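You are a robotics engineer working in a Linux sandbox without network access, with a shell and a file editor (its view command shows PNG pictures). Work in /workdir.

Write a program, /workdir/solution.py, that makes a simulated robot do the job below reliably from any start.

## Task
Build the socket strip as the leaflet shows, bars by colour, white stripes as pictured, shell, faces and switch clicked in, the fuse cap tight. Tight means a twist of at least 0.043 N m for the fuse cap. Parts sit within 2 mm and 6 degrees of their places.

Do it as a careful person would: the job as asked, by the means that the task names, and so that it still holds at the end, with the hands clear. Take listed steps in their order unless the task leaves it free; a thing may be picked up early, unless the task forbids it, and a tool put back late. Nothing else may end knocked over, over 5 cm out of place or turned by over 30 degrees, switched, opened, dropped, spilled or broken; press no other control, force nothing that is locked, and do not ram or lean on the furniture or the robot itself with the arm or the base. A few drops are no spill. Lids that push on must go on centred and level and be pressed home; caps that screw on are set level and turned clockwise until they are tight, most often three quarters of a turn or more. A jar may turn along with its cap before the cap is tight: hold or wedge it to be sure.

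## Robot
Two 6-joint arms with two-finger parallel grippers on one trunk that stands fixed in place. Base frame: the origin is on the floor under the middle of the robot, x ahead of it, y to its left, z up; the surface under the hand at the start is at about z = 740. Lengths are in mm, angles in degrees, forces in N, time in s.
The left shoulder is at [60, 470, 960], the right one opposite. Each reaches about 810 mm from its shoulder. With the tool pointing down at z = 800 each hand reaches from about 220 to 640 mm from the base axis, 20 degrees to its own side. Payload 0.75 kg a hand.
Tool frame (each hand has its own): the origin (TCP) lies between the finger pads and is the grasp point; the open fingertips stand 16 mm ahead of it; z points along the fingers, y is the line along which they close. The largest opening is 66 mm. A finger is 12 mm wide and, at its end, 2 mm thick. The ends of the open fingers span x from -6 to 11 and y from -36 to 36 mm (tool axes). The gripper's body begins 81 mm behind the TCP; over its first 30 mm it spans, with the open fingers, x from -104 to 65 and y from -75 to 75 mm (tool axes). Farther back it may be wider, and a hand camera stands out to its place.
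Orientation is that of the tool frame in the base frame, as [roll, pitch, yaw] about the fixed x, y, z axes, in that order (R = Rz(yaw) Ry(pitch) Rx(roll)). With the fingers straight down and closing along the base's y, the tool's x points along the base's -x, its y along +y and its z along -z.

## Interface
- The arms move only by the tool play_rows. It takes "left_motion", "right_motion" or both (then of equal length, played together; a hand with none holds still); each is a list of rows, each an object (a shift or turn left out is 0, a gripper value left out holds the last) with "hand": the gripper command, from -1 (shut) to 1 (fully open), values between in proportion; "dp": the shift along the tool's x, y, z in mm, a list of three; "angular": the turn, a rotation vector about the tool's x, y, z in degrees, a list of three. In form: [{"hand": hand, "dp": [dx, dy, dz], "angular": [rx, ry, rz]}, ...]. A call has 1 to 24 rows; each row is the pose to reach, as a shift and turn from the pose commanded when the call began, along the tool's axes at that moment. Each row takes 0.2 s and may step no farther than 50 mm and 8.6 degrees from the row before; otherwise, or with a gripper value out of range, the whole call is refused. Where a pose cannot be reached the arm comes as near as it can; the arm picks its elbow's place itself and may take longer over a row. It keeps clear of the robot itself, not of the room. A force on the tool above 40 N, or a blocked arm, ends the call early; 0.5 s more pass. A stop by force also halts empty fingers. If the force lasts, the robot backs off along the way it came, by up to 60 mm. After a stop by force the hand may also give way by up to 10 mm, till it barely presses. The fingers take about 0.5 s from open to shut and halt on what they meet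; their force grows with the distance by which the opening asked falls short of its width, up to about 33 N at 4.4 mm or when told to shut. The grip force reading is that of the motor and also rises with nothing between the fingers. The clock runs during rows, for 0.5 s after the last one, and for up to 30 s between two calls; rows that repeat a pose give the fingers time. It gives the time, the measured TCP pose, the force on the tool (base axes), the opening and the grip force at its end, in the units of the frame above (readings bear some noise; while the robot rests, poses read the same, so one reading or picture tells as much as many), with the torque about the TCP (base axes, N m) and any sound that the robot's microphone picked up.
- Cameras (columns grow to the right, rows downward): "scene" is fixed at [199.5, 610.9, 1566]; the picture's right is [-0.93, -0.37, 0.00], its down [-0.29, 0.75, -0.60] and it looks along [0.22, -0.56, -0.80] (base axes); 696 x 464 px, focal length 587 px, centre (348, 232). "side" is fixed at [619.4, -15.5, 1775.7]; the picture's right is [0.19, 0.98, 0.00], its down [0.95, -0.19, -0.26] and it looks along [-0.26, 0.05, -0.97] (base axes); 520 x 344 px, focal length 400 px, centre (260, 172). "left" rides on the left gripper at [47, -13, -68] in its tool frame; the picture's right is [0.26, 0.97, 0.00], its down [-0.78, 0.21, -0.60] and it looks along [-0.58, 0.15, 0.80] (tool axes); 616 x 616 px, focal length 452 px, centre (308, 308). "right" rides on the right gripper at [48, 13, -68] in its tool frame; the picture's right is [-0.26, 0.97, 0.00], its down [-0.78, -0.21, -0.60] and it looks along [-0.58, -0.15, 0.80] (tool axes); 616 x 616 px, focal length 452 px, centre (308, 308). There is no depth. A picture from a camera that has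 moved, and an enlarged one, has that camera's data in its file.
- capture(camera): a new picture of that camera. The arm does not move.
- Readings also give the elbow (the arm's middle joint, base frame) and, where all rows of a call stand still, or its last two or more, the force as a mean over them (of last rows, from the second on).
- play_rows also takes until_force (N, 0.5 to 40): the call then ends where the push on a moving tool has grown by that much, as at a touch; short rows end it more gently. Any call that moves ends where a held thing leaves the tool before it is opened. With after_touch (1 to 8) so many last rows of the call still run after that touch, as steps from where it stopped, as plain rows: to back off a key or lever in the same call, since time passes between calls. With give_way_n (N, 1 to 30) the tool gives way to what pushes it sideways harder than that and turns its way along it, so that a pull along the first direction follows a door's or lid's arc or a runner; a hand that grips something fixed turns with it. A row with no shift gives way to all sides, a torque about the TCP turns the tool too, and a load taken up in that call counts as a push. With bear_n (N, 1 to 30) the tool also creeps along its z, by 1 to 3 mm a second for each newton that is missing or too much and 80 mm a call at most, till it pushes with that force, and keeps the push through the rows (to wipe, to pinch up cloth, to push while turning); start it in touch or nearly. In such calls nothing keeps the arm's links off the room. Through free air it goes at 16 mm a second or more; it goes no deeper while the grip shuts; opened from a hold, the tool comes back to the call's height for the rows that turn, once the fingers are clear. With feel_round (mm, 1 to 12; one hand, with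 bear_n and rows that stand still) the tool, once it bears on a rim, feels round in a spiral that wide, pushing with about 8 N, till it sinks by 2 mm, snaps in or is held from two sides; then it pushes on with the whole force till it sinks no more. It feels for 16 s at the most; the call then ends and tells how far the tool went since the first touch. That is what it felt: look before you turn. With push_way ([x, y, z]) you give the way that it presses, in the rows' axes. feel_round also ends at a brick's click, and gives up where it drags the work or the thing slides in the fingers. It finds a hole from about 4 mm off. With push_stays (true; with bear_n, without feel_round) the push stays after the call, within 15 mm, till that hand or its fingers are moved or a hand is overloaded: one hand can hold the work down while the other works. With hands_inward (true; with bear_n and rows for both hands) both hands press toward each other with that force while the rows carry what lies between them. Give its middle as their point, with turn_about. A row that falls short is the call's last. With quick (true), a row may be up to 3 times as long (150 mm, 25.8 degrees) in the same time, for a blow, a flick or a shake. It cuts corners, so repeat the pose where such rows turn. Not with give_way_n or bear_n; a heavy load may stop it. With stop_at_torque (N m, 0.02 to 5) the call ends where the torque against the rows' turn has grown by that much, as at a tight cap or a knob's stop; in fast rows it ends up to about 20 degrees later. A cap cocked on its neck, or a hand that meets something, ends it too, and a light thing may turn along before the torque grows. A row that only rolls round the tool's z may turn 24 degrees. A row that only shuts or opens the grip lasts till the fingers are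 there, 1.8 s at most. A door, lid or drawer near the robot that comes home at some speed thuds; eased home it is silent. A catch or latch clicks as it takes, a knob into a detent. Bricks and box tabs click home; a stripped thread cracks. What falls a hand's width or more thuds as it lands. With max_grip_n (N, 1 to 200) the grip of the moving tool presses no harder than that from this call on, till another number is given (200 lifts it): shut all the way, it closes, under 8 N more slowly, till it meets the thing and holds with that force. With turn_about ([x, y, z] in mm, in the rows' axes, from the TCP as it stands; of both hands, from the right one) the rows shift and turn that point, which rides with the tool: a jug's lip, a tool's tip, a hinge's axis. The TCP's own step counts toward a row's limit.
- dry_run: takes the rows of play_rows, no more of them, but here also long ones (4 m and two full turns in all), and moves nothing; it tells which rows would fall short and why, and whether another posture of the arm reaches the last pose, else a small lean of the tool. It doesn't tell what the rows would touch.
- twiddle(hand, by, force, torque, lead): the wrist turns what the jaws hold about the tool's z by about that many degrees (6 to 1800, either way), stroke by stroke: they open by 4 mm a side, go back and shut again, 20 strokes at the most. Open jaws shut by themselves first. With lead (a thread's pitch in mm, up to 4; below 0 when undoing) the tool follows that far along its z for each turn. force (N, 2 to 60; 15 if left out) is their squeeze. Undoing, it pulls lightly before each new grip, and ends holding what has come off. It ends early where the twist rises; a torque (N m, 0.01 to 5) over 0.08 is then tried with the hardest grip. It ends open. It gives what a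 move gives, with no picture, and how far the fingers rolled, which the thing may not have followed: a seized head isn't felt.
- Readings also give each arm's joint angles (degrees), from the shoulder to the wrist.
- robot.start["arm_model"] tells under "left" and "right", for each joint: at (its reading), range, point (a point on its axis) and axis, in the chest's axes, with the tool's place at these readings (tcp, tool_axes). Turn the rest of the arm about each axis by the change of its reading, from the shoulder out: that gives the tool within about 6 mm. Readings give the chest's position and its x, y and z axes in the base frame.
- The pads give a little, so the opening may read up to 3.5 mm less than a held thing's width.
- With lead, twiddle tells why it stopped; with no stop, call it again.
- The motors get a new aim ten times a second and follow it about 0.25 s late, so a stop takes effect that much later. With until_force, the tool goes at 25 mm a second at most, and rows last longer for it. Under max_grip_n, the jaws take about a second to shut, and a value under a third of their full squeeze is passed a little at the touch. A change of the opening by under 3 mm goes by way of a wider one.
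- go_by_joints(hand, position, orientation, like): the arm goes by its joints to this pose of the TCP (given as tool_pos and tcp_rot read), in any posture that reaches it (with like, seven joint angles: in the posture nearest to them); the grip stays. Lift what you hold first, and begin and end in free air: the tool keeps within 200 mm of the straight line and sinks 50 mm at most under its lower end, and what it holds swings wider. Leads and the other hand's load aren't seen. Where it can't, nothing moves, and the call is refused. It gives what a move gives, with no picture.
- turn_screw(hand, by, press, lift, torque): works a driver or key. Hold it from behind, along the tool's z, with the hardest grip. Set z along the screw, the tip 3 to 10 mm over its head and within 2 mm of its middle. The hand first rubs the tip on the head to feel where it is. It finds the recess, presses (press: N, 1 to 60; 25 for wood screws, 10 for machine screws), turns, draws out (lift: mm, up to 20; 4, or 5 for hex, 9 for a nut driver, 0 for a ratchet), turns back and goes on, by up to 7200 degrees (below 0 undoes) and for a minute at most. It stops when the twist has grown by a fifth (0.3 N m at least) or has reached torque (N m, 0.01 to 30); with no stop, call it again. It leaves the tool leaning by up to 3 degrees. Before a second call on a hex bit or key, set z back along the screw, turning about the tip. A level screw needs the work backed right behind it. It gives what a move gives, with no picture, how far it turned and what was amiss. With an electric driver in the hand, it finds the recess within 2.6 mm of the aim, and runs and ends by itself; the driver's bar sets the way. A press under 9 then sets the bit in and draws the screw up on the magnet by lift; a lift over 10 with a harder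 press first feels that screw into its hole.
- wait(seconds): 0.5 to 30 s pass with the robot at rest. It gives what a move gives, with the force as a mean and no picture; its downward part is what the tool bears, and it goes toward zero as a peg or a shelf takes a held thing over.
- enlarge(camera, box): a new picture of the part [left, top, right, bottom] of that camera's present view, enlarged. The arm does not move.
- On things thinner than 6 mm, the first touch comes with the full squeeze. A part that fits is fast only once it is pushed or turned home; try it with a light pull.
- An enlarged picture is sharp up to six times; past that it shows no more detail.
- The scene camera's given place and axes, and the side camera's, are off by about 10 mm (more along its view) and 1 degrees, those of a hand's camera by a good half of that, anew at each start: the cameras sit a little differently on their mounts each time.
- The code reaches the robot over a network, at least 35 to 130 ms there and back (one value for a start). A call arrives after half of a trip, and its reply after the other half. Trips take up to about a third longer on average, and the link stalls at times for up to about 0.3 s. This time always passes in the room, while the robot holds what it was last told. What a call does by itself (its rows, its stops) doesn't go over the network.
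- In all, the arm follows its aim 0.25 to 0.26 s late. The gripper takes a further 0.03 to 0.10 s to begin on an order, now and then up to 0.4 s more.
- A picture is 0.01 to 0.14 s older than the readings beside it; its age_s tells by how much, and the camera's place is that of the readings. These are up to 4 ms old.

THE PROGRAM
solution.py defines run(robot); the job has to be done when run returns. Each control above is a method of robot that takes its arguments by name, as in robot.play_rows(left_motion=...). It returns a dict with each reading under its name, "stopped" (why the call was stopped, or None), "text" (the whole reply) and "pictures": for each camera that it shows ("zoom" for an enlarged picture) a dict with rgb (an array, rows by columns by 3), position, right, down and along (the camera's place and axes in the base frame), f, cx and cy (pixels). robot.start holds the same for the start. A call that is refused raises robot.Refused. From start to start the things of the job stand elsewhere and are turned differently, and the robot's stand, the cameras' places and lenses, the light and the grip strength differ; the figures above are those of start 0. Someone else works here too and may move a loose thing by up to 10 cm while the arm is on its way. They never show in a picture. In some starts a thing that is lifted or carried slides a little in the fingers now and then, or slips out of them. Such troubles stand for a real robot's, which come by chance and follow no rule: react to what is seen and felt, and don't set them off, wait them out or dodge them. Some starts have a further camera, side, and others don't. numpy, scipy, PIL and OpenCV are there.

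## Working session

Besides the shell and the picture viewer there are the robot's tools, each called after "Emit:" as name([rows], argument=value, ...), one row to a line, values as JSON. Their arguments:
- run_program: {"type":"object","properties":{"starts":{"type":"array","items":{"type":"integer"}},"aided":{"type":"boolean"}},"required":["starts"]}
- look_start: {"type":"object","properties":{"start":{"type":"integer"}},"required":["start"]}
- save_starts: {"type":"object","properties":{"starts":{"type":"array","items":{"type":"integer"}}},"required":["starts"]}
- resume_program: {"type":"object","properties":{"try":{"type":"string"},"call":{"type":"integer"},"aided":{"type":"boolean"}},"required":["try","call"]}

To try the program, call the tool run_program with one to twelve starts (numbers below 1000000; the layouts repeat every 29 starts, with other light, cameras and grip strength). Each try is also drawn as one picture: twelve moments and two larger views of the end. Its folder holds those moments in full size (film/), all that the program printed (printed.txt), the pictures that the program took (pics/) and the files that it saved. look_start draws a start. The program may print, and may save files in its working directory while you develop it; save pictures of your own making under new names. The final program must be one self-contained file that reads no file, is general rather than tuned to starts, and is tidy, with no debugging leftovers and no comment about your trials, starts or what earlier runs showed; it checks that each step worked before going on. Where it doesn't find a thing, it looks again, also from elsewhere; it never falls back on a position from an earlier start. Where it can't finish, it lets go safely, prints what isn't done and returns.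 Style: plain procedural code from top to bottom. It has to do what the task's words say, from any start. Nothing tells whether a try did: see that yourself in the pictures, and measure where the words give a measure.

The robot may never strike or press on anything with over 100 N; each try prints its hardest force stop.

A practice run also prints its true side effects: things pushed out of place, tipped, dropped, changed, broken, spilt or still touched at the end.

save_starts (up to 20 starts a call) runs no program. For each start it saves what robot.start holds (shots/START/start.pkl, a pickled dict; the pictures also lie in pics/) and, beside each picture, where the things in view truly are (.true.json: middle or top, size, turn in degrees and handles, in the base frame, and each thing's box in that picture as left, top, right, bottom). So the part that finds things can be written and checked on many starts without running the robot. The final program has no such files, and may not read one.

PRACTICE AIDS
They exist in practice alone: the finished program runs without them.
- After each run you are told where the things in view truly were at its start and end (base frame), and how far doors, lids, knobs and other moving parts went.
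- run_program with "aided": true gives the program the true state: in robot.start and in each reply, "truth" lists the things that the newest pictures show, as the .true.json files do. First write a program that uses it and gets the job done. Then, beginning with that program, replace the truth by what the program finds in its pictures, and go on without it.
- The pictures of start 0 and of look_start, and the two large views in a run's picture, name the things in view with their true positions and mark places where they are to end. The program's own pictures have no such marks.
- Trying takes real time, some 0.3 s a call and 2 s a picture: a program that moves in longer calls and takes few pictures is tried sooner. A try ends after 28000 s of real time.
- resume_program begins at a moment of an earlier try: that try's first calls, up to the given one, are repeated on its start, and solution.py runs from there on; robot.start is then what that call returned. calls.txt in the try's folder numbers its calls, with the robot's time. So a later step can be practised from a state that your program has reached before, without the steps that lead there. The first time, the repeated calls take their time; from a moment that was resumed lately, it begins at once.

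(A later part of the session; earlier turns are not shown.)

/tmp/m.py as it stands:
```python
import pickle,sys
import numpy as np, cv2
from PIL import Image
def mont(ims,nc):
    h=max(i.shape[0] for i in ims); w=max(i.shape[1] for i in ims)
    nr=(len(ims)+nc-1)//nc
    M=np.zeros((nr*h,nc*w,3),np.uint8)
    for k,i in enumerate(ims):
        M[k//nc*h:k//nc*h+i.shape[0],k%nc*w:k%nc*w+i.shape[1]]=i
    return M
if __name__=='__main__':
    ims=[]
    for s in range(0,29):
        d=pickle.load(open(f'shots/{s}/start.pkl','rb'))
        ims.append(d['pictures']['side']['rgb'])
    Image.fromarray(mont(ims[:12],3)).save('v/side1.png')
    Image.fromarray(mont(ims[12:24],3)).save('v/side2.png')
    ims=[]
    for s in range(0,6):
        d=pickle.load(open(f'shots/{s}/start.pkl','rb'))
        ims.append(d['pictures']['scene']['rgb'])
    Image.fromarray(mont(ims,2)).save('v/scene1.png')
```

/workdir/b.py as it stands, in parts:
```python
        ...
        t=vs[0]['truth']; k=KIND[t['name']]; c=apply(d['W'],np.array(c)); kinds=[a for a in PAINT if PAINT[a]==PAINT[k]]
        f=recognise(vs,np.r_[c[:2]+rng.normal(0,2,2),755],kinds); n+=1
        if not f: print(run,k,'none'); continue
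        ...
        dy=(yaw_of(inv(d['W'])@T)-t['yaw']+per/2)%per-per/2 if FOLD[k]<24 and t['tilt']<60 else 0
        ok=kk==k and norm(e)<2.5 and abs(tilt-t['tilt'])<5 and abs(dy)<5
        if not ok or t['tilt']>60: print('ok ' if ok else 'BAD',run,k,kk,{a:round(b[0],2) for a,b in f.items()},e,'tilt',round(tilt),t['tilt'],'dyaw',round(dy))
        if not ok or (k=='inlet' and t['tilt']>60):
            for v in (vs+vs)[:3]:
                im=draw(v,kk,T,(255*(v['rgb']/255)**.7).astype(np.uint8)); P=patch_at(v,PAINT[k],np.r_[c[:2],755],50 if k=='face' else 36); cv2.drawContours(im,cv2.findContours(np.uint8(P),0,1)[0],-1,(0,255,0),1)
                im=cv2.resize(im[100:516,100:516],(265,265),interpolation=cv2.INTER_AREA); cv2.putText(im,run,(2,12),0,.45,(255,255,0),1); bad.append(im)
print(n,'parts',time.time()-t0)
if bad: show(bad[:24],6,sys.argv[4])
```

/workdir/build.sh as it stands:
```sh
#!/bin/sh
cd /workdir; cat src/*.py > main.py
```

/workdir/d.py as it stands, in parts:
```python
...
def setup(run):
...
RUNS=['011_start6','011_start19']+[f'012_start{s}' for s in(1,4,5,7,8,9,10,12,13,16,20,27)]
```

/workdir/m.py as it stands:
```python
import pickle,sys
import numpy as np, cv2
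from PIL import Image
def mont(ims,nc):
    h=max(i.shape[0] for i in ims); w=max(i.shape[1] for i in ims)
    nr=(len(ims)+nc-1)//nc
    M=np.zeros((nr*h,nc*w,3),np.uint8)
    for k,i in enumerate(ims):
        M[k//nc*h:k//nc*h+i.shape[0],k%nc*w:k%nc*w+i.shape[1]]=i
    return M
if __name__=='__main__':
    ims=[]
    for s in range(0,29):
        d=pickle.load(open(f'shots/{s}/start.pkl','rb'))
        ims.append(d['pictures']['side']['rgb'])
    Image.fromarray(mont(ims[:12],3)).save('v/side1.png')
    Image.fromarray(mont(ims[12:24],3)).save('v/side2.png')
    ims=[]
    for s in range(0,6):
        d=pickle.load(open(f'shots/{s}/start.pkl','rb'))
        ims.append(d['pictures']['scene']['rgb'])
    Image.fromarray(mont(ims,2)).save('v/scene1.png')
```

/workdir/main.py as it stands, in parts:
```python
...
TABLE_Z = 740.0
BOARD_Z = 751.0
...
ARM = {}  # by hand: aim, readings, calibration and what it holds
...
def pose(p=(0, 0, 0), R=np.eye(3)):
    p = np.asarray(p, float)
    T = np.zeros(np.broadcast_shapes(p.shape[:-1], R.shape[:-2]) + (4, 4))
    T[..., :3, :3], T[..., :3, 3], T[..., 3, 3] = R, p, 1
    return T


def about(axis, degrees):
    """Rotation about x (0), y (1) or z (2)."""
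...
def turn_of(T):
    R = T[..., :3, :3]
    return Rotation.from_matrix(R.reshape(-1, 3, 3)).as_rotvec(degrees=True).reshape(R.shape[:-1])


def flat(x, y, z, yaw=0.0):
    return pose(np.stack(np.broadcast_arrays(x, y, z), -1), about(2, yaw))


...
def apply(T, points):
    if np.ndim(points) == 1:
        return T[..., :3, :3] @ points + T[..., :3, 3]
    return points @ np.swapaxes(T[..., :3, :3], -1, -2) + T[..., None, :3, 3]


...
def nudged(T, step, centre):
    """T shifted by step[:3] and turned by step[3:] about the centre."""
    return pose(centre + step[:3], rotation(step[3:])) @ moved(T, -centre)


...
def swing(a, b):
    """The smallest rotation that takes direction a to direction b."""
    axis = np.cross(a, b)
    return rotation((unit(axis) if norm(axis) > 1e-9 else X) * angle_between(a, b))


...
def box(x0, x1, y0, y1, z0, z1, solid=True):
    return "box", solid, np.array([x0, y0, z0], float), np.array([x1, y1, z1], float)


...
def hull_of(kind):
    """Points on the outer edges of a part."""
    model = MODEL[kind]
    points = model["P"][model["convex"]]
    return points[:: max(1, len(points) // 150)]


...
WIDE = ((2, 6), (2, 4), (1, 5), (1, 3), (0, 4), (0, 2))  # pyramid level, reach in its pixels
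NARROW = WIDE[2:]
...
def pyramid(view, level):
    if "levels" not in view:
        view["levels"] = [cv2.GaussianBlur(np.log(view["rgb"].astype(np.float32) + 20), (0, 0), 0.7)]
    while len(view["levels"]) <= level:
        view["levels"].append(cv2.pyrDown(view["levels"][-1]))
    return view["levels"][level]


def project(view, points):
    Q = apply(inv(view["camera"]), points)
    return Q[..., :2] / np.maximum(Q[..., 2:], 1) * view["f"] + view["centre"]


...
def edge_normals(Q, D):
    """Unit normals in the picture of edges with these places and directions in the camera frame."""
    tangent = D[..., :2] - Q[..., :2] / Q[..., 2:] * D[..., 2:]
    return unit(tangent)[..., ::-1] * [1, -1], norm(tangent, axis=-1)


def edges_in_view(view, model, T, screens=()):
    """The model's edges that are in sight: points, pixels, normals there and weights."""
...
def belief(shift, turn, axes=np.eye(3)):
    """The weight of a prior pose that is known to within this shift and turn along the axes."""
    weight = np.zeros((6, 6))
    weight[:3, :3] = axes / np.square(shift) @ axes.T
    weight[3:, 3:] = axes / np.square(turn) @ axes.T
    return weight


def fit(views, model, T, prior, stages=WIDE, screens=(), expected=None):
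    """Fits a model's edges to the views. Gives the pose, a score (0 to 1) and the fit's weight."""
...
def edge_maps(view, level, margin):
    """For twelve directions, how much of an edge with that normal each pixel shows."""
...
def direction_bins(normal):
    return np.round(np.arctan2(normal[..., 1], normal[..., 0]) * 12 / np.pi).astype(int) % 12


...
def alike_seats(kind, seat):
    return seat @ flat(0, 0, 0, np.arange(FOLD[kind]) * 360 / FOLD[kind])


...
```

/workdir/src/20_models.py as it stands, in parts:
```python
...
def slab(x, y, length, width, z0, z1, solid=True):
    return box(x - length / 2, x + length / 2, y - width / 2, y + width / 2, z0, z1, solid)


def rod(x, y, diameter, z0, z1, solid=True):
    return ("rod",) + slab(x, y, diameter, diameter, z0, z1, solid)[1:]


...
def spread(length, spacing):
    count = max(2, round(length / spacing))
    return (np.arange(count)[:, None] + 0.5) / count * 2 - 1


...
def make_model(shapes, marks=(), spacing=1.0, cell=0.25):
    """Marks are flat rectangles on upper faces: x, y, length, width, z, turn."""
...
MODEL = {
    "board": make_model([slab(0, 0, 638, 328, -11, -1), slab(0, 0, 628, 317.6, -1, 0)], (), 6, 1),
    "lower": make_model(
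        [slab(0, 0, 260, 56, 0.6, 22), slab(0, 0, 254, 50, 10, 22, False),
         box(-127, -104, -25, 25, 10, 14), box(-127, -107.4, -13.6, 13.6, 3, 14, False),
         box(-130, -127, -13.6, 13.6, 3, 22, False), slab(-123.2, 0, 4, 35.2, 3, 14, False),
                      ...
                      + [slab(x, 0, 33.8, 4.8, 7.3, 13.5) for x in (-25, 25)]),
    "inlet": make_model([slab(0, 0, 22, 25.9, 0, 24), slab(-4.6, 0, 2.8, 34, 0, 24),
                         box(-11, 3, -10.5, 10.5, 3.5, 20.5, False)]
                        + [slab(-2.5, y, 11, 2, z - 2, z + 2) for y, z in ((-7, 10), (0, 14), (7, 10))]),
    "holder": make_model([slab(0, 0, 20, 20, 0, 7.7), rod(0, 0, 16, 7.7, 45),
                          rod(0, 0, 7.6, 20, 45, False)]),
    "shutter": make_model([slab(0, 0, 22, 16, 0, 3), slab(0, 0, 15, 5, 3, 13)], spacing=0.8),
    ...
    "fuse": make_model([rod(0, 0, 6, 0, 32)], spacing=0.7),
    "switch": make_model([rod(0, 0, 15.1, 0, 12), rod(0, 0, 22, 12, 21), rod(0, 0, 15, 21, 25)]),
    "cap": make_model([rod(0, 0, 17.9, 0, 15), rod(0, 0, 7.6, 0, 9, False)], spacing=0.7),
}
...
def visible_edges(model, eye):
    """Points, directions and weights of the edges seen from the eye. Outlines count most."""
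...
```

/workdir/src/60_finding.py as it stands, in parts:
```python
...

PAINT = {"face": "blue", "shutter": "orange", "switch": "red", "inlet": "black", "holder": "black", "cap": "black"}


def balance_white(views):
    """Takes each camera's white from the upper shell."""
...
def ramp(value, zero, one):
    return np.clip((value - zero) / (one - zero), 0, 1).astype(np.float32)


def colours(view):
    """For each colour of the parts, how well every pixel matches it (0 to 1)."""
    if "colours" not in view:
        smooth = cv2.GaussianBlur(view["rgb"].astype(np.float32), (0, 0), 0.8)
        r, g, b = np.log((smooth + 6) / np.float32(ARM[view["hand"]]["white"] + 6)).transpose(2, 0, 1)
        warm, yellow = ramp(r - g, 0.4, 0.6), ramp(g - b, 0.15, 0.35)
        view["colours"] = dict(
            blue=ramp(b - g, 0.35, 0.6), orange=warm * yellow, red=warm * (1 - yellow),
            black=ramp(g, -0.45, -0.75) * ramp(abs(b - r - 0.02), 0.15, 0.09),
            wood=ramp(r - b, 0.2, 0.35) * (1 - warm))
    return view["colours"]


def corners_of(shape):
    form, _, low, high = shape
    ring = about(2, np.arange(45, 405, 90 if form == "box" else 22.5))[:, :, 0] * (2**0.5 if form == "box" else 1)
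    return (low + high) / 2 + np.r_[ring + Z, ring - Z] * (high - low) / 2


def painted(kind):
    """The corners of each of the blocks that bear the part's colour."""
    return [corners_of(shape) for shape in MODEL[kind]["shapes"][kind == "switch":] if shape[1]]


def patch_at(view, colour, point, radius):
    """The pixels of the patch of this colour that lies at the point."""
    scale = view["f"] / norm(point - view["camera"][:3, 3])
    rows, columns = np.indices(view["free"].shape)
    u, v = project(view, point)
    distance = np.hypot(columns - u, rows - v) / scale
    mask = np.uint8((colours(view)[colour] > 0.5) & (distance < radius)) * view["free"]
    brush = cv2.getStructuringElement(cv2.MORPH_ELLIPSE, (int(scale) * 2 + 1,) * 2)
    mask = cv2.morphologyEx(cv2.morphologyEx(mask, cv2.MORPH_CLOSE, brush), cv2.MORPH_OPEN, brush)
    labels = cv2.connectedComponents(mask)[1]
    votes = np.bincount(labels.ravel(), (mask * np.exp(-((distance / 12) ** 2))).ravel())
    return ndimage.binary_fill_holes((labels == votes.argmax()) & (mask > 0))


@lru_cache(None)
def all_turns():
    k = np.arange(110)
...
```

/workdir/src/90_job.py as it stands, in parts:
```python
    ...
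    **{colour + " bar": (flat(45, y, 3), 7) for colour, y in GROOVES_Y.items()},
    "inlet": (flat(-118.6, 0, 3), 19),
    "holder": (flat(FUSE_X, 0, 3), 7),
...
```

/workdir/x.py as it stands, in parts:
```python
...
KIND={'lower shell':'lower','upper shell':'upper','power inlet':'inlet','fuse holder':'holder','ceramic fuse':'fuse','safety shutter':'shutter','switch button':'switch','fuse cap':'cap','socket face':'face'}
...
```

View /workdir/v/a.png

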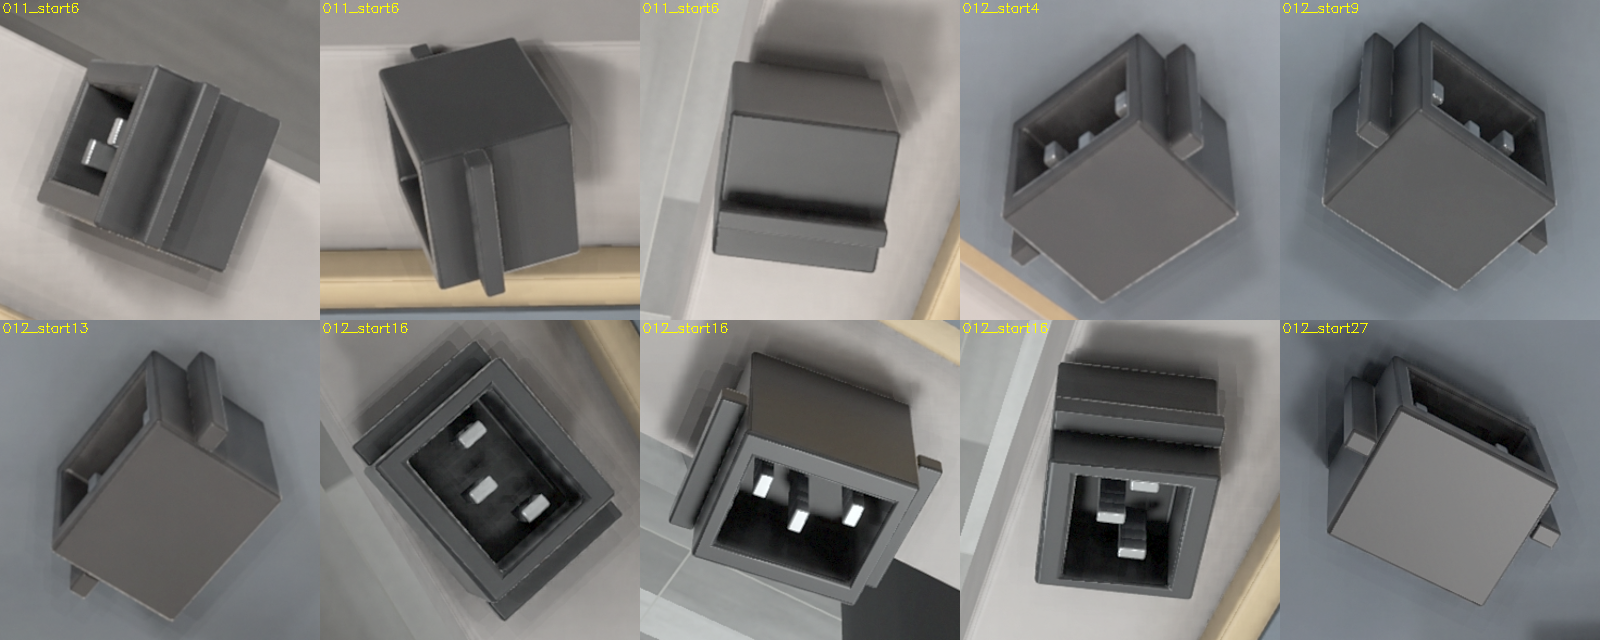

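```bash
cd /workdir; export OPENBLAS_NUM_THREADS=1; cp src/60_finding.py /tmp/60_old.py; python - <<'E'
s=open('src/60_finding.py').read()
head=s[:s.index('def colours(view)')]
new='''def colours(view):
    """For each colour of the parts, how well every pixel matches it (0 to 1)."""
    if "colours" not in view:
        smooth = cv2.GaussianBlur(view["rgb"].astype(np.float32), (0, 0), 0.8)
        balanced = smooth / np.float32(ARM[view["hand"]]["white"])
        hue, saturation, value = cv2.split(cv2.cvtColor(balanced, cv2.COLOR_RGB2HSV))
        view["colours"] = {
            name: ramp(abs((hue - middle + 180) % 360 - 180), half + 2, half - 2) * ramp(saturation, least, least + 0.1)
            for name, (middle, half, least) in HUES.items()}
        view["colours"]["black"] = ramp(value, 0.65, 0.45) * ramp(saturation - 0.02 / (value + 0.01), 0.16, 0.08)
    return view["colours"]


def directions(count):
    """Unit vectors spread evenly over the sphere."""
    k = np.arange(count)
    return about(2, 137.5 * k) @ about(1, np.degrees(np.arccos((2 * k + 1) / count - 1))) @ Z


def turned_alike(kind, turns, R, degrees):
    """Which of the turns leave the part standing as R does, to within this angle."""
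    alike = alike_seats(kind, pose(R=R))[:, :3, :3]
    return (turns.reshape(-1, 9) @ alike.reshape(-1, 9).T).max(1) > 1 + 2 * np.cos(np.radians(degrees))


@lru_cache(None)
def turns_of(kind):
    """Orientations of the part all round, without those that look alike."""
    tilts = np.array([swing(down, -Z) for down in np.r_[-np.eye(3)[::-1], np.eye(3), directions(180)]])
    turns = (about(2, np.arange(0, 360, 12)) @ tilts[:, None]).reshape(-1, 3, 3)
    keep = np.ones(len(turns), bool)
    for k, R in enumerate(turns):
        if keep[k]:
            keep[k + 1:] &= ~turned_alike(kind, turns[k + 1:], R, 10)
    return turns[keep]


@lru_cache(None)
def aspects_of(kind):
    """For eyes all round the part, a sample of the edges in sight and the length of them all."""
    model, eyes, samples = MODEL[kind], directions(400), []
    for eye in eyes:
        P, D, W = visible_edges(model, model["mid"] + 190 * eye)
        some = np.searchsorted(np.cumsum(W), (spread(96, 1)[:, 0] + 1) / 2 * W.sum())
        samples.append((P[some] - model["mid"], D[some], W.sum() * model["spacing"]))
    return eyes, *map(np.array, zip(*samples))


def coloured_edge_maps(view, colour, point, cell, margin):
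    """Edge maps round the point with pixels of this size. Edges near the colour count most."""
    zoom = apply(inv(view["camera"]), point)[2] / view["f"] / cell
    small = [cv2.resize(layer, None, fx=zoom, fy=zoom, interpolation=cv2.INTER_AREA)
             for layer in (pyramid(view, 0), colours(view)[colour], np.float32(view["free"]))]
    weight = small[2] * (0.3 + 0.7 * cv2.dilate(small[1], np.ones((3, 3))))
    return edge_maps(dict(levels=small[:1], free=weight), 0, margin), zoom


def search(views, kind, point, count=24):
    """Poses near the point, resting on the table, in which the part's edges match the views best."""
    model, turns = MODEL[kind], turns_of(kind)
    eyes, points, ways, lengths = aspects_of(kind)
    cell = norm(model["high"] - model["low"]) / 36
    lift = -(turns[:, 2] @ (hull_of(kind) - model["mid"]).T).min(1)
    middles = point * [1, 1, 0] + ((TABLE_Z + BOARD_Z) / 2 + lift[:, None]) * Z
    shifts = np.mgrid[-10:11, -10:11, -3:4].reshape(3, -1).T * [cell, cell, 2.3]
    total = np.zeros((len(turns), len(shifts)), np.float32)
    for view in views:
        maps, zoom = coloured_edge_maps(view, PAINT[kind], point, cell, 14)
        column, row = np.round((project(view, point + shifts) - project(view, point)) * zoom + 14).clip(0, 28).astype(int).T
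        back = inv(view["camera"]) @ pose(middles, turns)
        aspect = (inv(back)[:, :3, 3] @ eyes.T).argmax(1)
        Q = apply(back, points[aspect])
        bins = direction_bins(edge_normals(Q, ways[aspect] @ back[:, :3, :3].transpose(0, 2, 1))[0])
        pixels = (Q[..., :2] / Q[..., 2:] * view["f"] + view["centre"] + 0.5) * zoom
        u, v = np.moveaxis(pixels.astype(int).clip(0, maps.shape[1] - 1), 2, 0)
        for k in range(len(turns)):
            total[k] += (maps[bins[k], v[k], u[k]].mean(0)[row, column] - 0.07) * lengths[aspect[k]]
    score, guesses = total.max(1), []
    for _ in range(count):
        k = score.argmax()
        guesses.append(pose(middles[k] + shifts[total[k].argmax()] - turns[k] @ model["mid"], turns[k]))
        score[turned_alike(kind, turns, turns[k], 18)] = -np.inf
    return guesses


def corners_of(shape):
    form, _, low, high = shape
    ring = about(2, np.arange(45, 405, 90 if form == "box" else 22.5))[:, :, 0] * (2**0.5 if form == "box" else 1)
    return (low + high) / 2 + np.r_[ring + Z, ring - Z] * (high - low) / 2


def silhouette(view, kind, T):
    """The pixels that the coloured blocks of the part cover."""
    drawn = np.zeros(view["free"].shape, np.uint8)
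    for shape in MODEL[kind]["shapes"][kind == "switch":]:
        if shape[1]:
            pixels = project(view, apply(T, corners_of(shape))).clip(-999, 9999).astype(np.int32)
            cv2.fillConvexPoly(drawn, cv2.convexHull(pixels), 1)
    return drawn


def colour_match(view, kind, T):
    """How much more of the part's colour there is within its outline than just outside."""
    drawn, colour = silhouette(view, kind, T), colours(view)[PAINT[kind]]
    size = int(view["f"] * 5 / apply(inv(view["camera"]), T[:3, 3])[2]) | 1
    around = cv2.dilate(drawn, np.ones((size, size), np.uint8)) - drawn
    within, outside = (cv2.mean(colour, mask * view["free"])[0] for mask in (drawn, around))
    return within - outside


def lying_flat(kind, T):
    """The nearest pose with a side of the part level, and the angle to it."""
    k = abs(T[2, :3]).argmax()
    turn = turn_of(swing(T[:3, k] * np.sign(T[2, k]), Z))
    return nudged(T, np.r_[0, 0, 0, turn], apply(T, MODEL[kind]["mid"])), norm(turn)


def fit_resting(views, kind, T, stages):
    """Fits a loose part; one that is nearly level is taken to be level."""
    level, angle = lying_flat(kind, T)
    if angle < 7:
        return fit(views, MODEL[kind], level, belief(3, [0.05, 0.05, 10]), stages)[:2]
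    return fit(views, MODEL[kind], T, belief(3, 10), stages)[:2]


def merit(views, kind, T, score):
    """How well a fitted pose explains the views. Parts rest on something, mostly upright."""
    seen = np.mean([edges_in_view(view, MODEL[kind], T)[3].sum() for view in views]) * MODEL[kind]["spacing"]
    lowest = apply(T, hull_of(kind))[:, 2].min()
    value = (score - 0.15) * seen / (6 * norm(MODEL[kind]["high"] - MODEL[kind]["low"]))
    value += np.mean([colour_match(view, kind, T) for view in views]) * (0.15 if PAINT[kind] == "black" else 0.5)
    value += 0.01 * T[2, 2] + 0.02 * (lying_flat(kind, T)[1] < 1)
    value -= 0.03 * abs(lowest - np.clip(lowest, TABLE_Z - 2, BOARD_Z + 2))
    if kind == "face":
        stripe = apply(T, spread(20, 2) * 10 * X + [0, 19, 15])
        for view in views:
            u, v = project(view, stripe).astype(int).clip(0, len(view["free"]) - 1).T
            value += 0.1 * (T[2, 2] > 0) * (1 - colours(view)["blue"][v, u].mean())
    return value


def recognise(views, kind, point):
    """The merit and the pose of this kind of part, taken for what lies at the point."""
    poses = search(views, kind, point)
    for stages, keep in ((WIDE[:4], 6), (WIDE[2:], 3), (WIDE[4:], 1)):
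        fits = [fit_resting(views, kind, T, stages) for T in poses]
        ranked = sorted(((merit(views, kind, *pair), pair[0]) for pair in fits), key=lambda pair: -pair[0])
        poses = [T for _, T in ranked[:keep]]
    return ranked[0]
'''
head=head.replace('''"cap": "black"}
''','''"cap": "black"}
# The middle and half width of each colour's hue, and its least saturation.
HUES = {"blue": (233, 12, 0.25), "orange": (16, 7, 0.3), "red": (0, 9, 0.25), "wood": (34, 9, 0.15)}
''')
open('src/60_finding.py','w').write(head+new)
s=open('src/20_models.py').read()
s=s.replace('''make_model([rod(0, 0, 17.9, 0, 15), rod(0, 0, 7.6, 0, 9, False)], spacing=0.7)''','''make_model([rod(0, 0, 17.3, 0, 12), rod(0, 0, 18, 12, 15), rod(0, 0, 7.6, 0, 9, False)], spacing=0.7)''')
open('src/20_models.py','w').write(s)
s=open('b.py').read()
s=s.replace("f=recognise(vs,np.r_[c[:2]+rng.normal(0,2,2),755],kinds)","pt=np.r_[c[:2]+rng.normal(0,2,2),755]; f={a:recognise(vs,a,pt) for a in kinds}")
s=s.replace("; P=patch_at(v,PAINT[k],np.r_[c[:2],755],50 if k=='face' else 36); cv2.drawContours(im,cv2.findContours(np.uint8(P),0,1)[0],-1,(0,255,0),1)","")
s=s.replace("if not ok or t['tilt']>60:","M.setdefault(k,[]).append([m,m-max([b[0] for a,b in f.items() if a!=kk],default=0)])\n        if not ok or t['tilt']>60:").replace("n=0","n=0; M={}")
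s=s.replace("print(n,'parts',time.time()-t0)","print(n,'parts',time.time()-t0,{k:(np.min(v,0),np.median(v,0)) for k,v in M.items()})")
open('b.py','w').write(s)
E
./build.sh; (timeout 560 python b.py cap,inlet,holder 0 1 a > o1.txt 2>&1 &  timeout 560 python b.py face,shutter,switch 0 1 b > o2.txt 2>&1; wait); cat o1.txt o2.txt
```

```text
ok  011_start6 inlet inlet {'inlet': np.float64(0.12), 'holder': np.float64(0.01), 'cap': np.float64(0.04)} [ 0.31 -0.12 -0.96] tilt 89 90 dyaw 0
ok  011_start19 holder holder {'inlet': np.float64(0.02), 'holder': np.float64(0.21), 'cap': np.float64(0.04)} [ 1.24 -0.51  0.07] tilt 65 64 dyaw 0
ok  012_start1 cap cap {'inlet': np.float64(0.03), 'holder': np.float64(0.07), 'cap': np.float64(0.18)} [ 2.07  0.29 -0.27] tilt 93 90 dyaw 0
ok  012_start4 cap cap {'inlet': np.float64(0.01), 'holder': np.float64(0.04), 'cap': np.float64(0.15)} [ 1.27 -0.06 -0.16] tilt 93 90 dyaw 0
BAD 012_start4 holder holder {'inlet': np.float64(0.01), 'holder': np.float64(0.19), 'cap': np.float64(0.06)} [ 0.13 -0.21  1.52] tilt 0 0 dyaw 8
BAD 012_start5 holder holder {'inlet': np.float64(0.05), 'holder': np.float64(0.19), 'cap': np.float64(0.07)} [ 1.95  1.61 -2.64] tilt 0 0 dyaw 0
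BAD 012_start10 cap cap {'inlet': np.float64(0.02), 'holder': np.float64(0.07), 'cap': np.float64(0.24)} [-2.65  1.95 -1.46] tilt 0 0 dyaw 0
BAD 012_start12 holder holder {'inlet': np.float64(0.02), 'holder': np.float64(0.18), 'cap': np.float64(0.08)} [ 0.26 -0.49  0.32] tilt 0 0 dyaw 19
ok  012_start16 cap cap {'inlet': np.float64(0.0), 'holder': np.float64(0.04), 'cap': np.float64(0.16)} [ 0.24 -0.41  0.2 ] tilt 90 90 dyaw 0
ok  012_start16 inlet inlet {'inlet': np.float64(0.25), 'holder': np.float64(0.04), 'cap': np.float64(0.08)} [ 0.63 -0.34 -0.54] tilt 90 90 dyaw 0
BAD 012_start20 inlet inlet {'inlet': np.float64(0.19), 'holder': np.float64(0.03), 'cap': np.float64(0.04)} [ 0.65 -0.59 -1.58] tilt 90 0 dyaw 0
ok  012_start27 cap cap {'inlet': np.float64(0.0), 'holder': np.float64(0.04), 'cap': np.float64(0.17)} [-0.5   1.34  1.12] tilt 180 180 dyaw 0
42 parts 209.82014155387878 {'cap': (array([0.15, 0.11]), array([0.22, 0.14])), 'inlet': (array([0.12, 0.08]), array([0.19, 0.14])), 'holder': (array([0.18, 0.09]), array([0.21, 0.15]))}
ok  012_start7 shutter shutter {'shutter': np.float64(0.57)} [0.01 0.15 0.32] tilt 119 119 dyaw 0
ok  012_start9 switch switch {'switch': np.float64(0.35)} [-0.27 -0.36  0.21] tilt 180 180 dyaw 0
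BAD 012_start10 face face {'face': np.float64(0.84)} [-2.15  0.38 -1.54] tilt 13 14 dyaw 0
BAD 012_start10 shutter shutter {'shutter': np.float64(0.7)} [-2.48  1.09 -1.3 ] tilt 0 0 dyaw 0
BAD 012_start10 face face {'face': np.float64(0.9)} [-2.27 -0.7  -2.11] tilt 24 24 dyaw 0
ok  012_start12 shutter shutter {'shutter': np.float64(0.55)} [-0.12  0.4   0.12] tilt 180 180 dyaw 0
ok  012_start13 switch switch {'switch': np.float64(0.53)} [ 0.46  0.64 -0.48] tilt 82 78 dyaw 0
BAD 012_start20 shutter shutter {'shutter': np.float64(0.59)} [ 0.23 -0.17 -1.07] tilt 11 0 dyaw 0
BAD 012_start27 shutter shutter {'shutter': np.float64(0.66)} [-1.26  0.05  2.26] tilt 8 0 dyaw 0
98 parts 169.44099473953247 {'shutter': (array([0.54, 0.54]), array([0.66, 0.66])), 'face': (array([0.74, 0.74]), array([0.84, 0.84])), 'switch': (array([0.35, 0.35]), array([0.61, 0.61]))}
```

View /workdir/v/a.png

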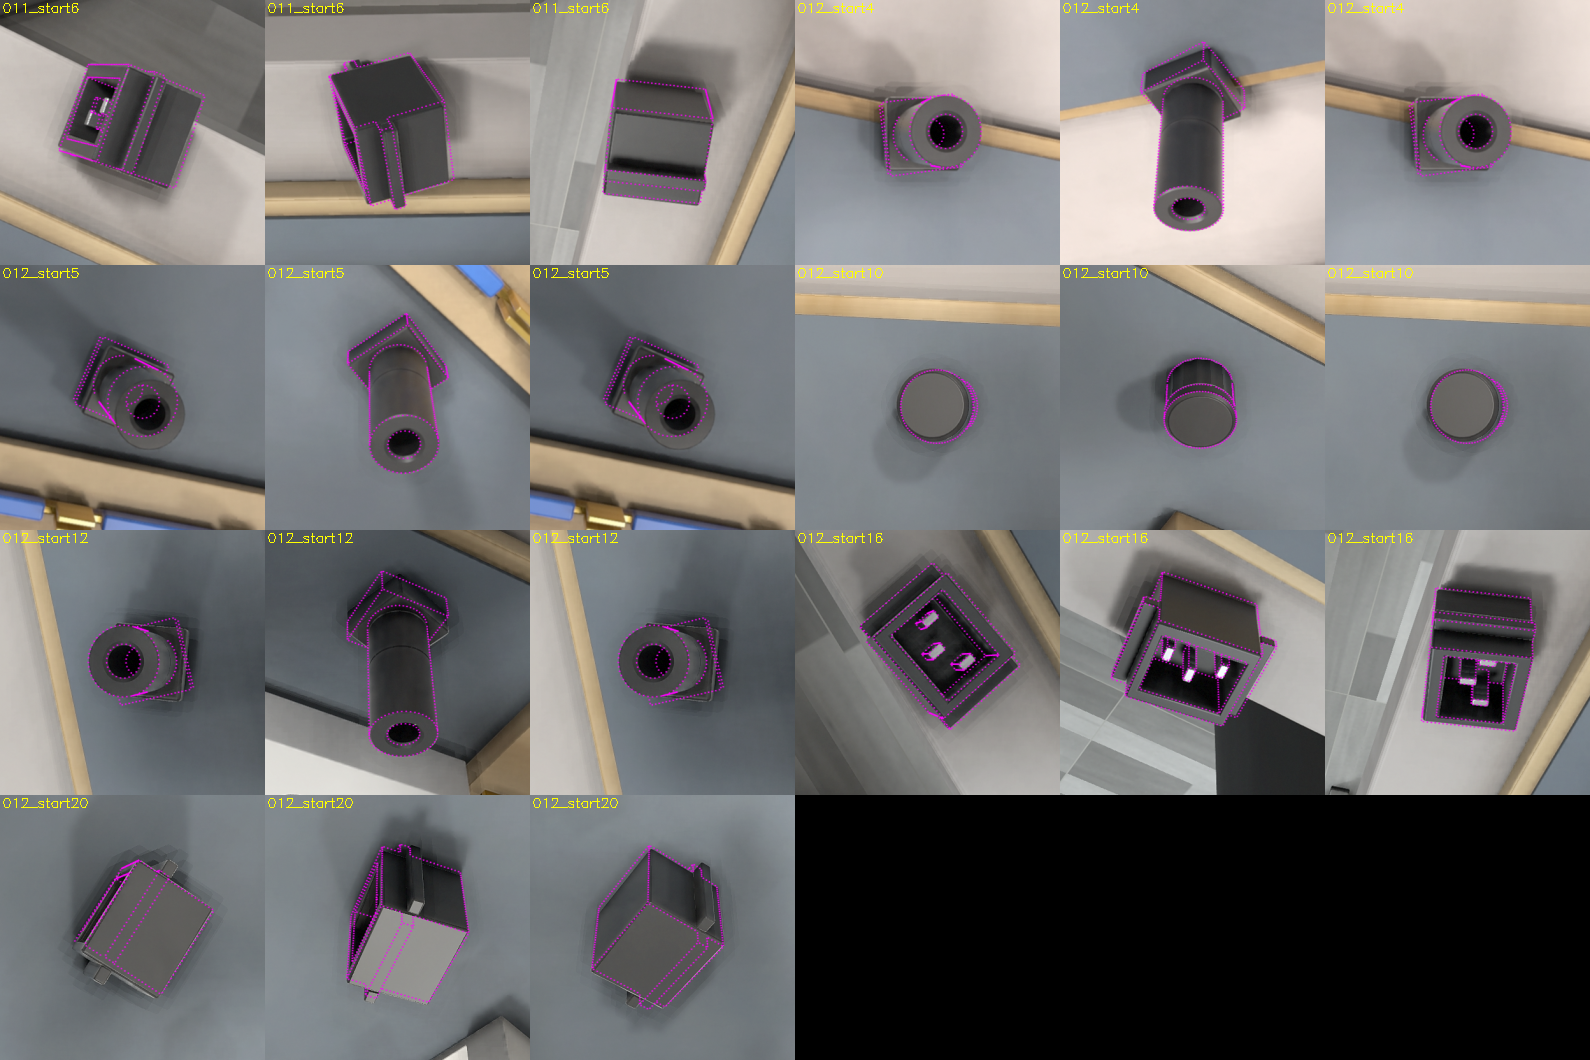

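```bash
cd /workdir; export OPENBLAS_NUM_THREADS=1; cat > dims.py <<'E'
from d import *
from x import KIND
import sys
B={'inlet':(lambda p:[box(-p['x'],p['x'],-p['y'],p['y'],0,p['h']),box(p['r0'],p['r1'],-p['ry'],p['ry'],p['rz0'],p['rz1']),box(-p['x'],p['d'],-p['oy'],p['oy'],p['oz0'],p['oz1'],False)]+[box(p['px'],p['d'],y-p['pw'],y+p['pw'],z-p['ph'],z+p['ph']) for y,z in((-p['py'],p['pz']),(0,p['mz']),(p['py'],p['pz']))],
  dict(x=11,y=12.95,h=24,r0=-6,r1=-3.2,ry=17,rz0=0,rz1=24,d=3,oy=10.5,oz0=3.5,oz1=20.5,px=-8,pw=1,ph=2,py=7,pz=10,mz=14)),
 'cap':(lambda p:[rod(0,0,p['a'],0,p['c']),rod(0,0,p['b'],p['c'],p['h']),rod(0,0,p['bore'],0,p['bd'],False)],dict(a=17.3,b=18,c=12,h=15,bore=7.6,bd=9)),
 'holder':(lambda p:[slab(0,0,p['f'],p['f'],0,p['fh']),rod(0,0,p['t'],p['fh'],p['h']),rod(0,0,p['bore'],20,p['h'],False)],dict(f=20,fh=7.7,t=16,h=45,bore=7.6)),
 'switch':(lambda p:[rod(0,0,p['a'],0,p['z1']),rod(0,0,p['b'],p['z1'],p['z2']),rod(0,0,p['c'],p['z2'],p['h'])],dict(a=15.1,b=22,c=15,z1=12,z2=21,h=25)),
 'shutter':(lambda p:[slab(0,0,p['l'],p['w'],0,p['z']),slab(0,0,p['a'],p['b'],p['z'],p['h'])],dict(l=22,w=16,z=3,a=15,b=5,h=13))}
for kind in sys.argv[1].split(','):
    S=[]
    for run in RUNS:
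        d=setup(run); G={}
        for v in d['V']:
            if v['name']!='survey' and KIND.get(v['name'])==kind: G.setdefault(tuple(v['truth']['centre']),[]).append(v)
        for c,vs in list(G.items())[:1]:
            t=vs[0]['truth']; c=apply(d['W'],np.array(c))
            if t['tilt']<1:
                T=d['W']@flat(*t['centre'][:2],t['foot_top_z'][0],t['yaw']); T=fit(vs,MODEL[kind],T,belief(2,[.05,.05,2]))[0]
            else: T=recognise(vs,kind,np.r_[c[:2],755])[1]
            for v in vs:
                U=fit([v],MODEL[kind],T,belief(1,.5),NARROW)[0]; pyramid(v,1); v.pop('colours',0); S.append((v,U))
    build,p=B[kind]
    def score(p):
        m=make_model(build(p),spacing=.8); r=[]
        for v,U in S:
            T,s,_=fit([v],m,U,belief(.6,.5),WIDE[4:]); r.append(s)
        return np.mean(r)
    best=score(p); print(kind,len(S),round(best,3))
    for step in(.8,.4,.2):
        for k in p:
            for sg in(1,-1):
                while (s:=score(q:=dict(p,**{k:round(p[k]+sg*step,2)})))>best+3e-4: best,p=s,q
        print(step,round(best,3),p,flush=True)
E
(timeout 570 python dims.py inlet > o1.txt 2>&1 & timeout 570 python dims.py cap,holder,switch,shutter > o2.txt 2>&1; wait); cat o1.txt o2.txt
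```

```text
inlet 42 0.353
0.8 0.376 {'x': 11, 'y': 12.95, 'h': 24, 'r0': -5.2, 'r1': -2.4, 'ry': 17, 'rz0': 0, 'rz1': 24, 'd': 3, 'oy': 11.3, 'oz0': 3.5, 'oz1': 20.5, 'px': -8, 'pw': 1, 'ph': 2, 'py': 7, 'pz': 10, 'mz': 14}
0.4 0.382 {'x': 11, 'y': 12.95, 'h': 24, 'r0': -5.2, 'r1': -2.8, 'ry': 17, 'rz0': 0, 'rz1': 24, 'd': 3, 'oy': 10.9, 'oz0': 3.5, 'oz1': 20.5, 'px': -8, 'pw': 1, 'ph': 2, 'py': 7, 'pz': 10, 'mz': 14}
0.2 0.4 {'x': 11, 'y': 12.75, 'h': 24, 'r0': -4.8, 'r1': -2.6, 'ry': 17, 'rz0': 0, 'rz1': 24, 'd': 3, 'oy': 10.9, 'oz0': 3.5, 'oz1': 20.7, 'px': -8.2, 'pw': 1, 'ph': 2, 'py': 7, 'pz': 10, 'mz': 14}
cap 32 0.392
0.8 0.404 {'a': 17.3, 'b': 18, 'c': 12, 'h': 14.2, 'bore': 6.8, 'bd': 9}
0.4 0.415 {'a': 17.7, 'b': 18, 'c': 12, 'h': 14.2, 'bore': 6.8, 'bd': 9}
0.2 0.433 {'a': 17.9, 'b': 18, 'c': 12, 'h': 14.2, 'bore': 6.8, 'bd': 9}
holder 29 0.423
0.8 0.423 {'f': 20, 'fh': 7.7, 't': 16, 'h': 45, 'bore': 7.6}
0.4 0.467 {'f': 19.6, 'fh': 8.1, 't': 16, 'h': 45, 'bore': 7.2}
0.2 0.467 {'f': 19.6, 'fh': 8.1, 't': 16, 'h': 45, 'bore': 7.2}
switch 30 0.423
0.8 0.461 {'a': 14.3, 'b': 22, 'c': 15, 'z1': 12.8, 'z2': 21, 'h': 25}
0.4 0.461 {'a': 14.3, 'b': 22, 'c': 15, 'z1': 12.8, 'z2': 21, 'h': 25}
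0.2 0.463 {'a': 14.5, 'b': 22, 'c': 15, 'z1': 12.6, 'z2': 21, 'h': 25}
shutter 30 0.415
0.8 0.415 {'l': 22, 'w': 16, 'z': 3, 'a': 15, 'b': 5, 'h': 13}
0.4 0.415 {'l': 22, 'w': 16, 'z': 3, 'a': 15, 'b': 5, 'h': 13}
0.2 0.416 {'l': 21.8, 'w': 16, 'z': 3, 'a': 15, 'b': 5, 'h': 13}
```

```bash
cd /workdir; export OPENBLAS_NUM_THREADS=1; python - <<'E'
import re
s=open('src/20_models.py').read()
s=s.replace('''make_model([slab(0, 0, 22, 25.9, 0, 24), slab(-4.6, 0, 2.8, 34, 0, 24),
                         box(-11, 3, -10.5, 10.5, 3.5, 20.5, False)]''','''make_model([slab(0, 0, 22, 25.7, 0, 24), slab(-3.8, 0, 2.4, 34, 0, 24),
                         box(-11, 3, -10.9, 10.9, 3.5, 20.7, False)]''')
s=s.replace('''make_model([slab(0, 0, 20, 20, 0, 7.7), rod(0, 0, 16, 7.7, 45),
                          rod(0, 0, 7.6, 20, 45, False)])''','''make_model([slab(0, 0, 19.7, 19.7, 0, 8), rod(0, 0, 16, 8, 45),
                          rod(0, 0, 7.2, 20, 45, False)])''')
s=s.replace('''[rod(0, 0, 17.3, 0, 12), rod(0, 0, 18, 12, 15), rod(0, 0, 7.6, 0, 9, False)]''','''[rod(0, 0, 17.9, 0, 14.5), rod(0, 0, 6.8, 0, 9, False)]''')
s=s.replace('''[rod(0, 0, 15.1, 0, 12), rod(0, 0, 22, 12, 21)''','''[rod(0, 0, 14.7, 0, 12.5), rod(0, 0, 22, 12.5, 21)''')
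open('src/20_models.py','w').write(s)
s=open('src/60_finding.py').read()
a=s.index('def merit(')
s=s[:a]+'''def merit(views, kind, T):
    """How well a fitted pose explains the views. Parts rest on something, mostly upright."""
    model, values = MODEL[kind], []
    for view in views:
        U, score, _ = fit([view], model, T, belief(0.7, 0.5), WIDE[3:])
        length = edges_in_view(view, model, U)[3].sum() * model["spacing"]
        values.append((score - 0.2) * length / (6 * norm(model["high"] - model["low"]))
                      + colour_match(view, kind, U) * (0.1 if PAINT[kind] == "black" else 0.5))
        if kind == "face" and T[2, 2] > 0:
            stripe = project(view, apply(U, spread(20, 2) * 10 * X + [0, 19, 15]))
            u, v = stripe.astype(int).clip(0, len(view["free"]) - 1).T
            values[-1] += 0.2 * (1 - colours(view)["blue"][v, u].mean())
    lowest = apply(T, hull_of(kind))[:, 2].min()
    return (np.mean(values) + 0.01 * T[2, 2] + 0.02 * (lying_flat(kind, T)[1] < 1)
            - 0.03 * abs(lowest - np.clip(lowest, TABLE_Z - 2, BOARD_Z + 2)))


def variants(kind, T):
    """Poses that are easily taken for this one."""
    mid = MODEL[kind]["mid"]
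    turns = {"holder": about(2, np.arange(15, 90, 15)), "inlet": about(0, [90, 180, 270]),
             "face": about(2, [90, 180, 270]), "cap": about(0, [180])}.get(kind, [])
    return [T @ pose(mid - R @ mid, R) for R in turns]


def recognise(views, kind, point):
    """The merit and the pose of this kind of part, taken for what lies at the point."""
    fits = [fit_resting(views, kind, T, WIDE[:4]) for T in search(views, kind, point)]
    poses = [T for T, _ in sorted(fits, key=lambda pair: -pair[1])[:8]]
    for _ in range(2):
        poses = [fit_resting(views, kind, T, WIDE[2:5])[0] for T in poses]
        value, T = max(((merit(views, kind, T), T) for T in poses), key=lambda pair: pair[0])
        poses = [T, lying_flat(kind, T)[0], *variants(kind, T)]
    return value, T
'''
open('src/60_finding.py','w').write(s)
s=open('src/90_job.py').read()
s=s.replace('flat(-118.6, 0, 3)','flat(-119.1, 0, 3)')
open('src/90_job.py','w').write(s)
s=open('b.py').read()
s=s.replace("norm(e)<2.5","norm(e)<3.7").replace("{a:round(b[0],2)","{a:round(float(b[0]),2)")
open('b.py','w').write(s)
E
./build.sh; (timeout 560 python b.py cap,inlet,holder 0 1 a > o1.txt 2>&1 &  timeout 560 python b.py face,shutter,switch 0 1 b > o2.txt 2>&1; wait); cat o1.txt o2.txt
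```

```text
ok  011_start6 inlet inlet {'inlet': 0.17, 'holder': -0.03, 'cap': 0.04} [ 0.27 -0.56 -1.01] tilt 90 90 dyaw 0
ok  011_start19 holder holder {'inlet': -0.07, 'holder': 0.19, 'cap': 0.01} [ 1.04 -0.54 -0.16] tilt 64 64 dyaw 0
ok  012_start1 cap cap {'inlet': -0.02, 'holder': 0.03, 'cap': 0.16} [ 2.01  0.1  -0.22] tilt 90 90 dyaw 0
ok  012_start4 cap cap {'inlet': -0.04, 'holder': -0.0, 'cap': 0.18} [0.97 0.38 0.32] tilt 90 90 dyaw 0
BAD 012_start5 holder holder {'inlet': -0.02, 'holder': 0.14, 'cap': 0.04} [ 1.91  1.66 -3.08] tilt 0 0 dyaw 0
ok  012_start16 cap cap {'inlet': -0.03, 'holder': 0.02, 'cap': 0.15} [-0.02 -0.31 -0.3 ] tilt 90 90 dyaw 0
ok  012_start16 inlet inlet {'inlet': 0.32, 'holder': 0.01, 'cap': 0.07} [ 0.58 -0.28 -0.39] tilt 90 90 dyaw 0
BAD 012_start27 cap cap {'inlet': -0.04, 'holder': -0.03, 'cap': 0.16} [-0.65  1.5   1.24] tilt 0 180 dyaw 0
42 parts 244.92104744911194 {'cap': (array([0.15, 0.13]), array([0.22, 0.2 ])), 'inlet': (array([0.16, 0.13]), array([0.22, 0.2 ])), 'holder': (array([0.14, 0.09]), array([0.23, 0.19]))}
ok  012_start7 shutter shutter {'shutter': 0.57} [0.03 0.16 0.29] tilt 119 119 dyaw 0
ok  012_start9 switch switch {'switch': 0.36} [-0.26 -0.32  0.24] tilt 180 180 dyaw 0
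ok  012_start12 shutter shutter {'shutter': 0.54} [-0.14  0.35 -0.17] tilt 180 180 dyaw 0
ok  012_start13 switch switch {'switch': 0.55} [ 0.4   0.66 -0.36] tilt 80 78 dyaw 0
98 parts 192.43448567390442 {'shutter': (array([0.54, 0.54]), array([0.66, 0.66])), 'face': (array([0.77, 0.77]), array([0.91, 0.91])), 'switch': (array([0.36, 0.36]), array([0.67, 0.67]))}
```

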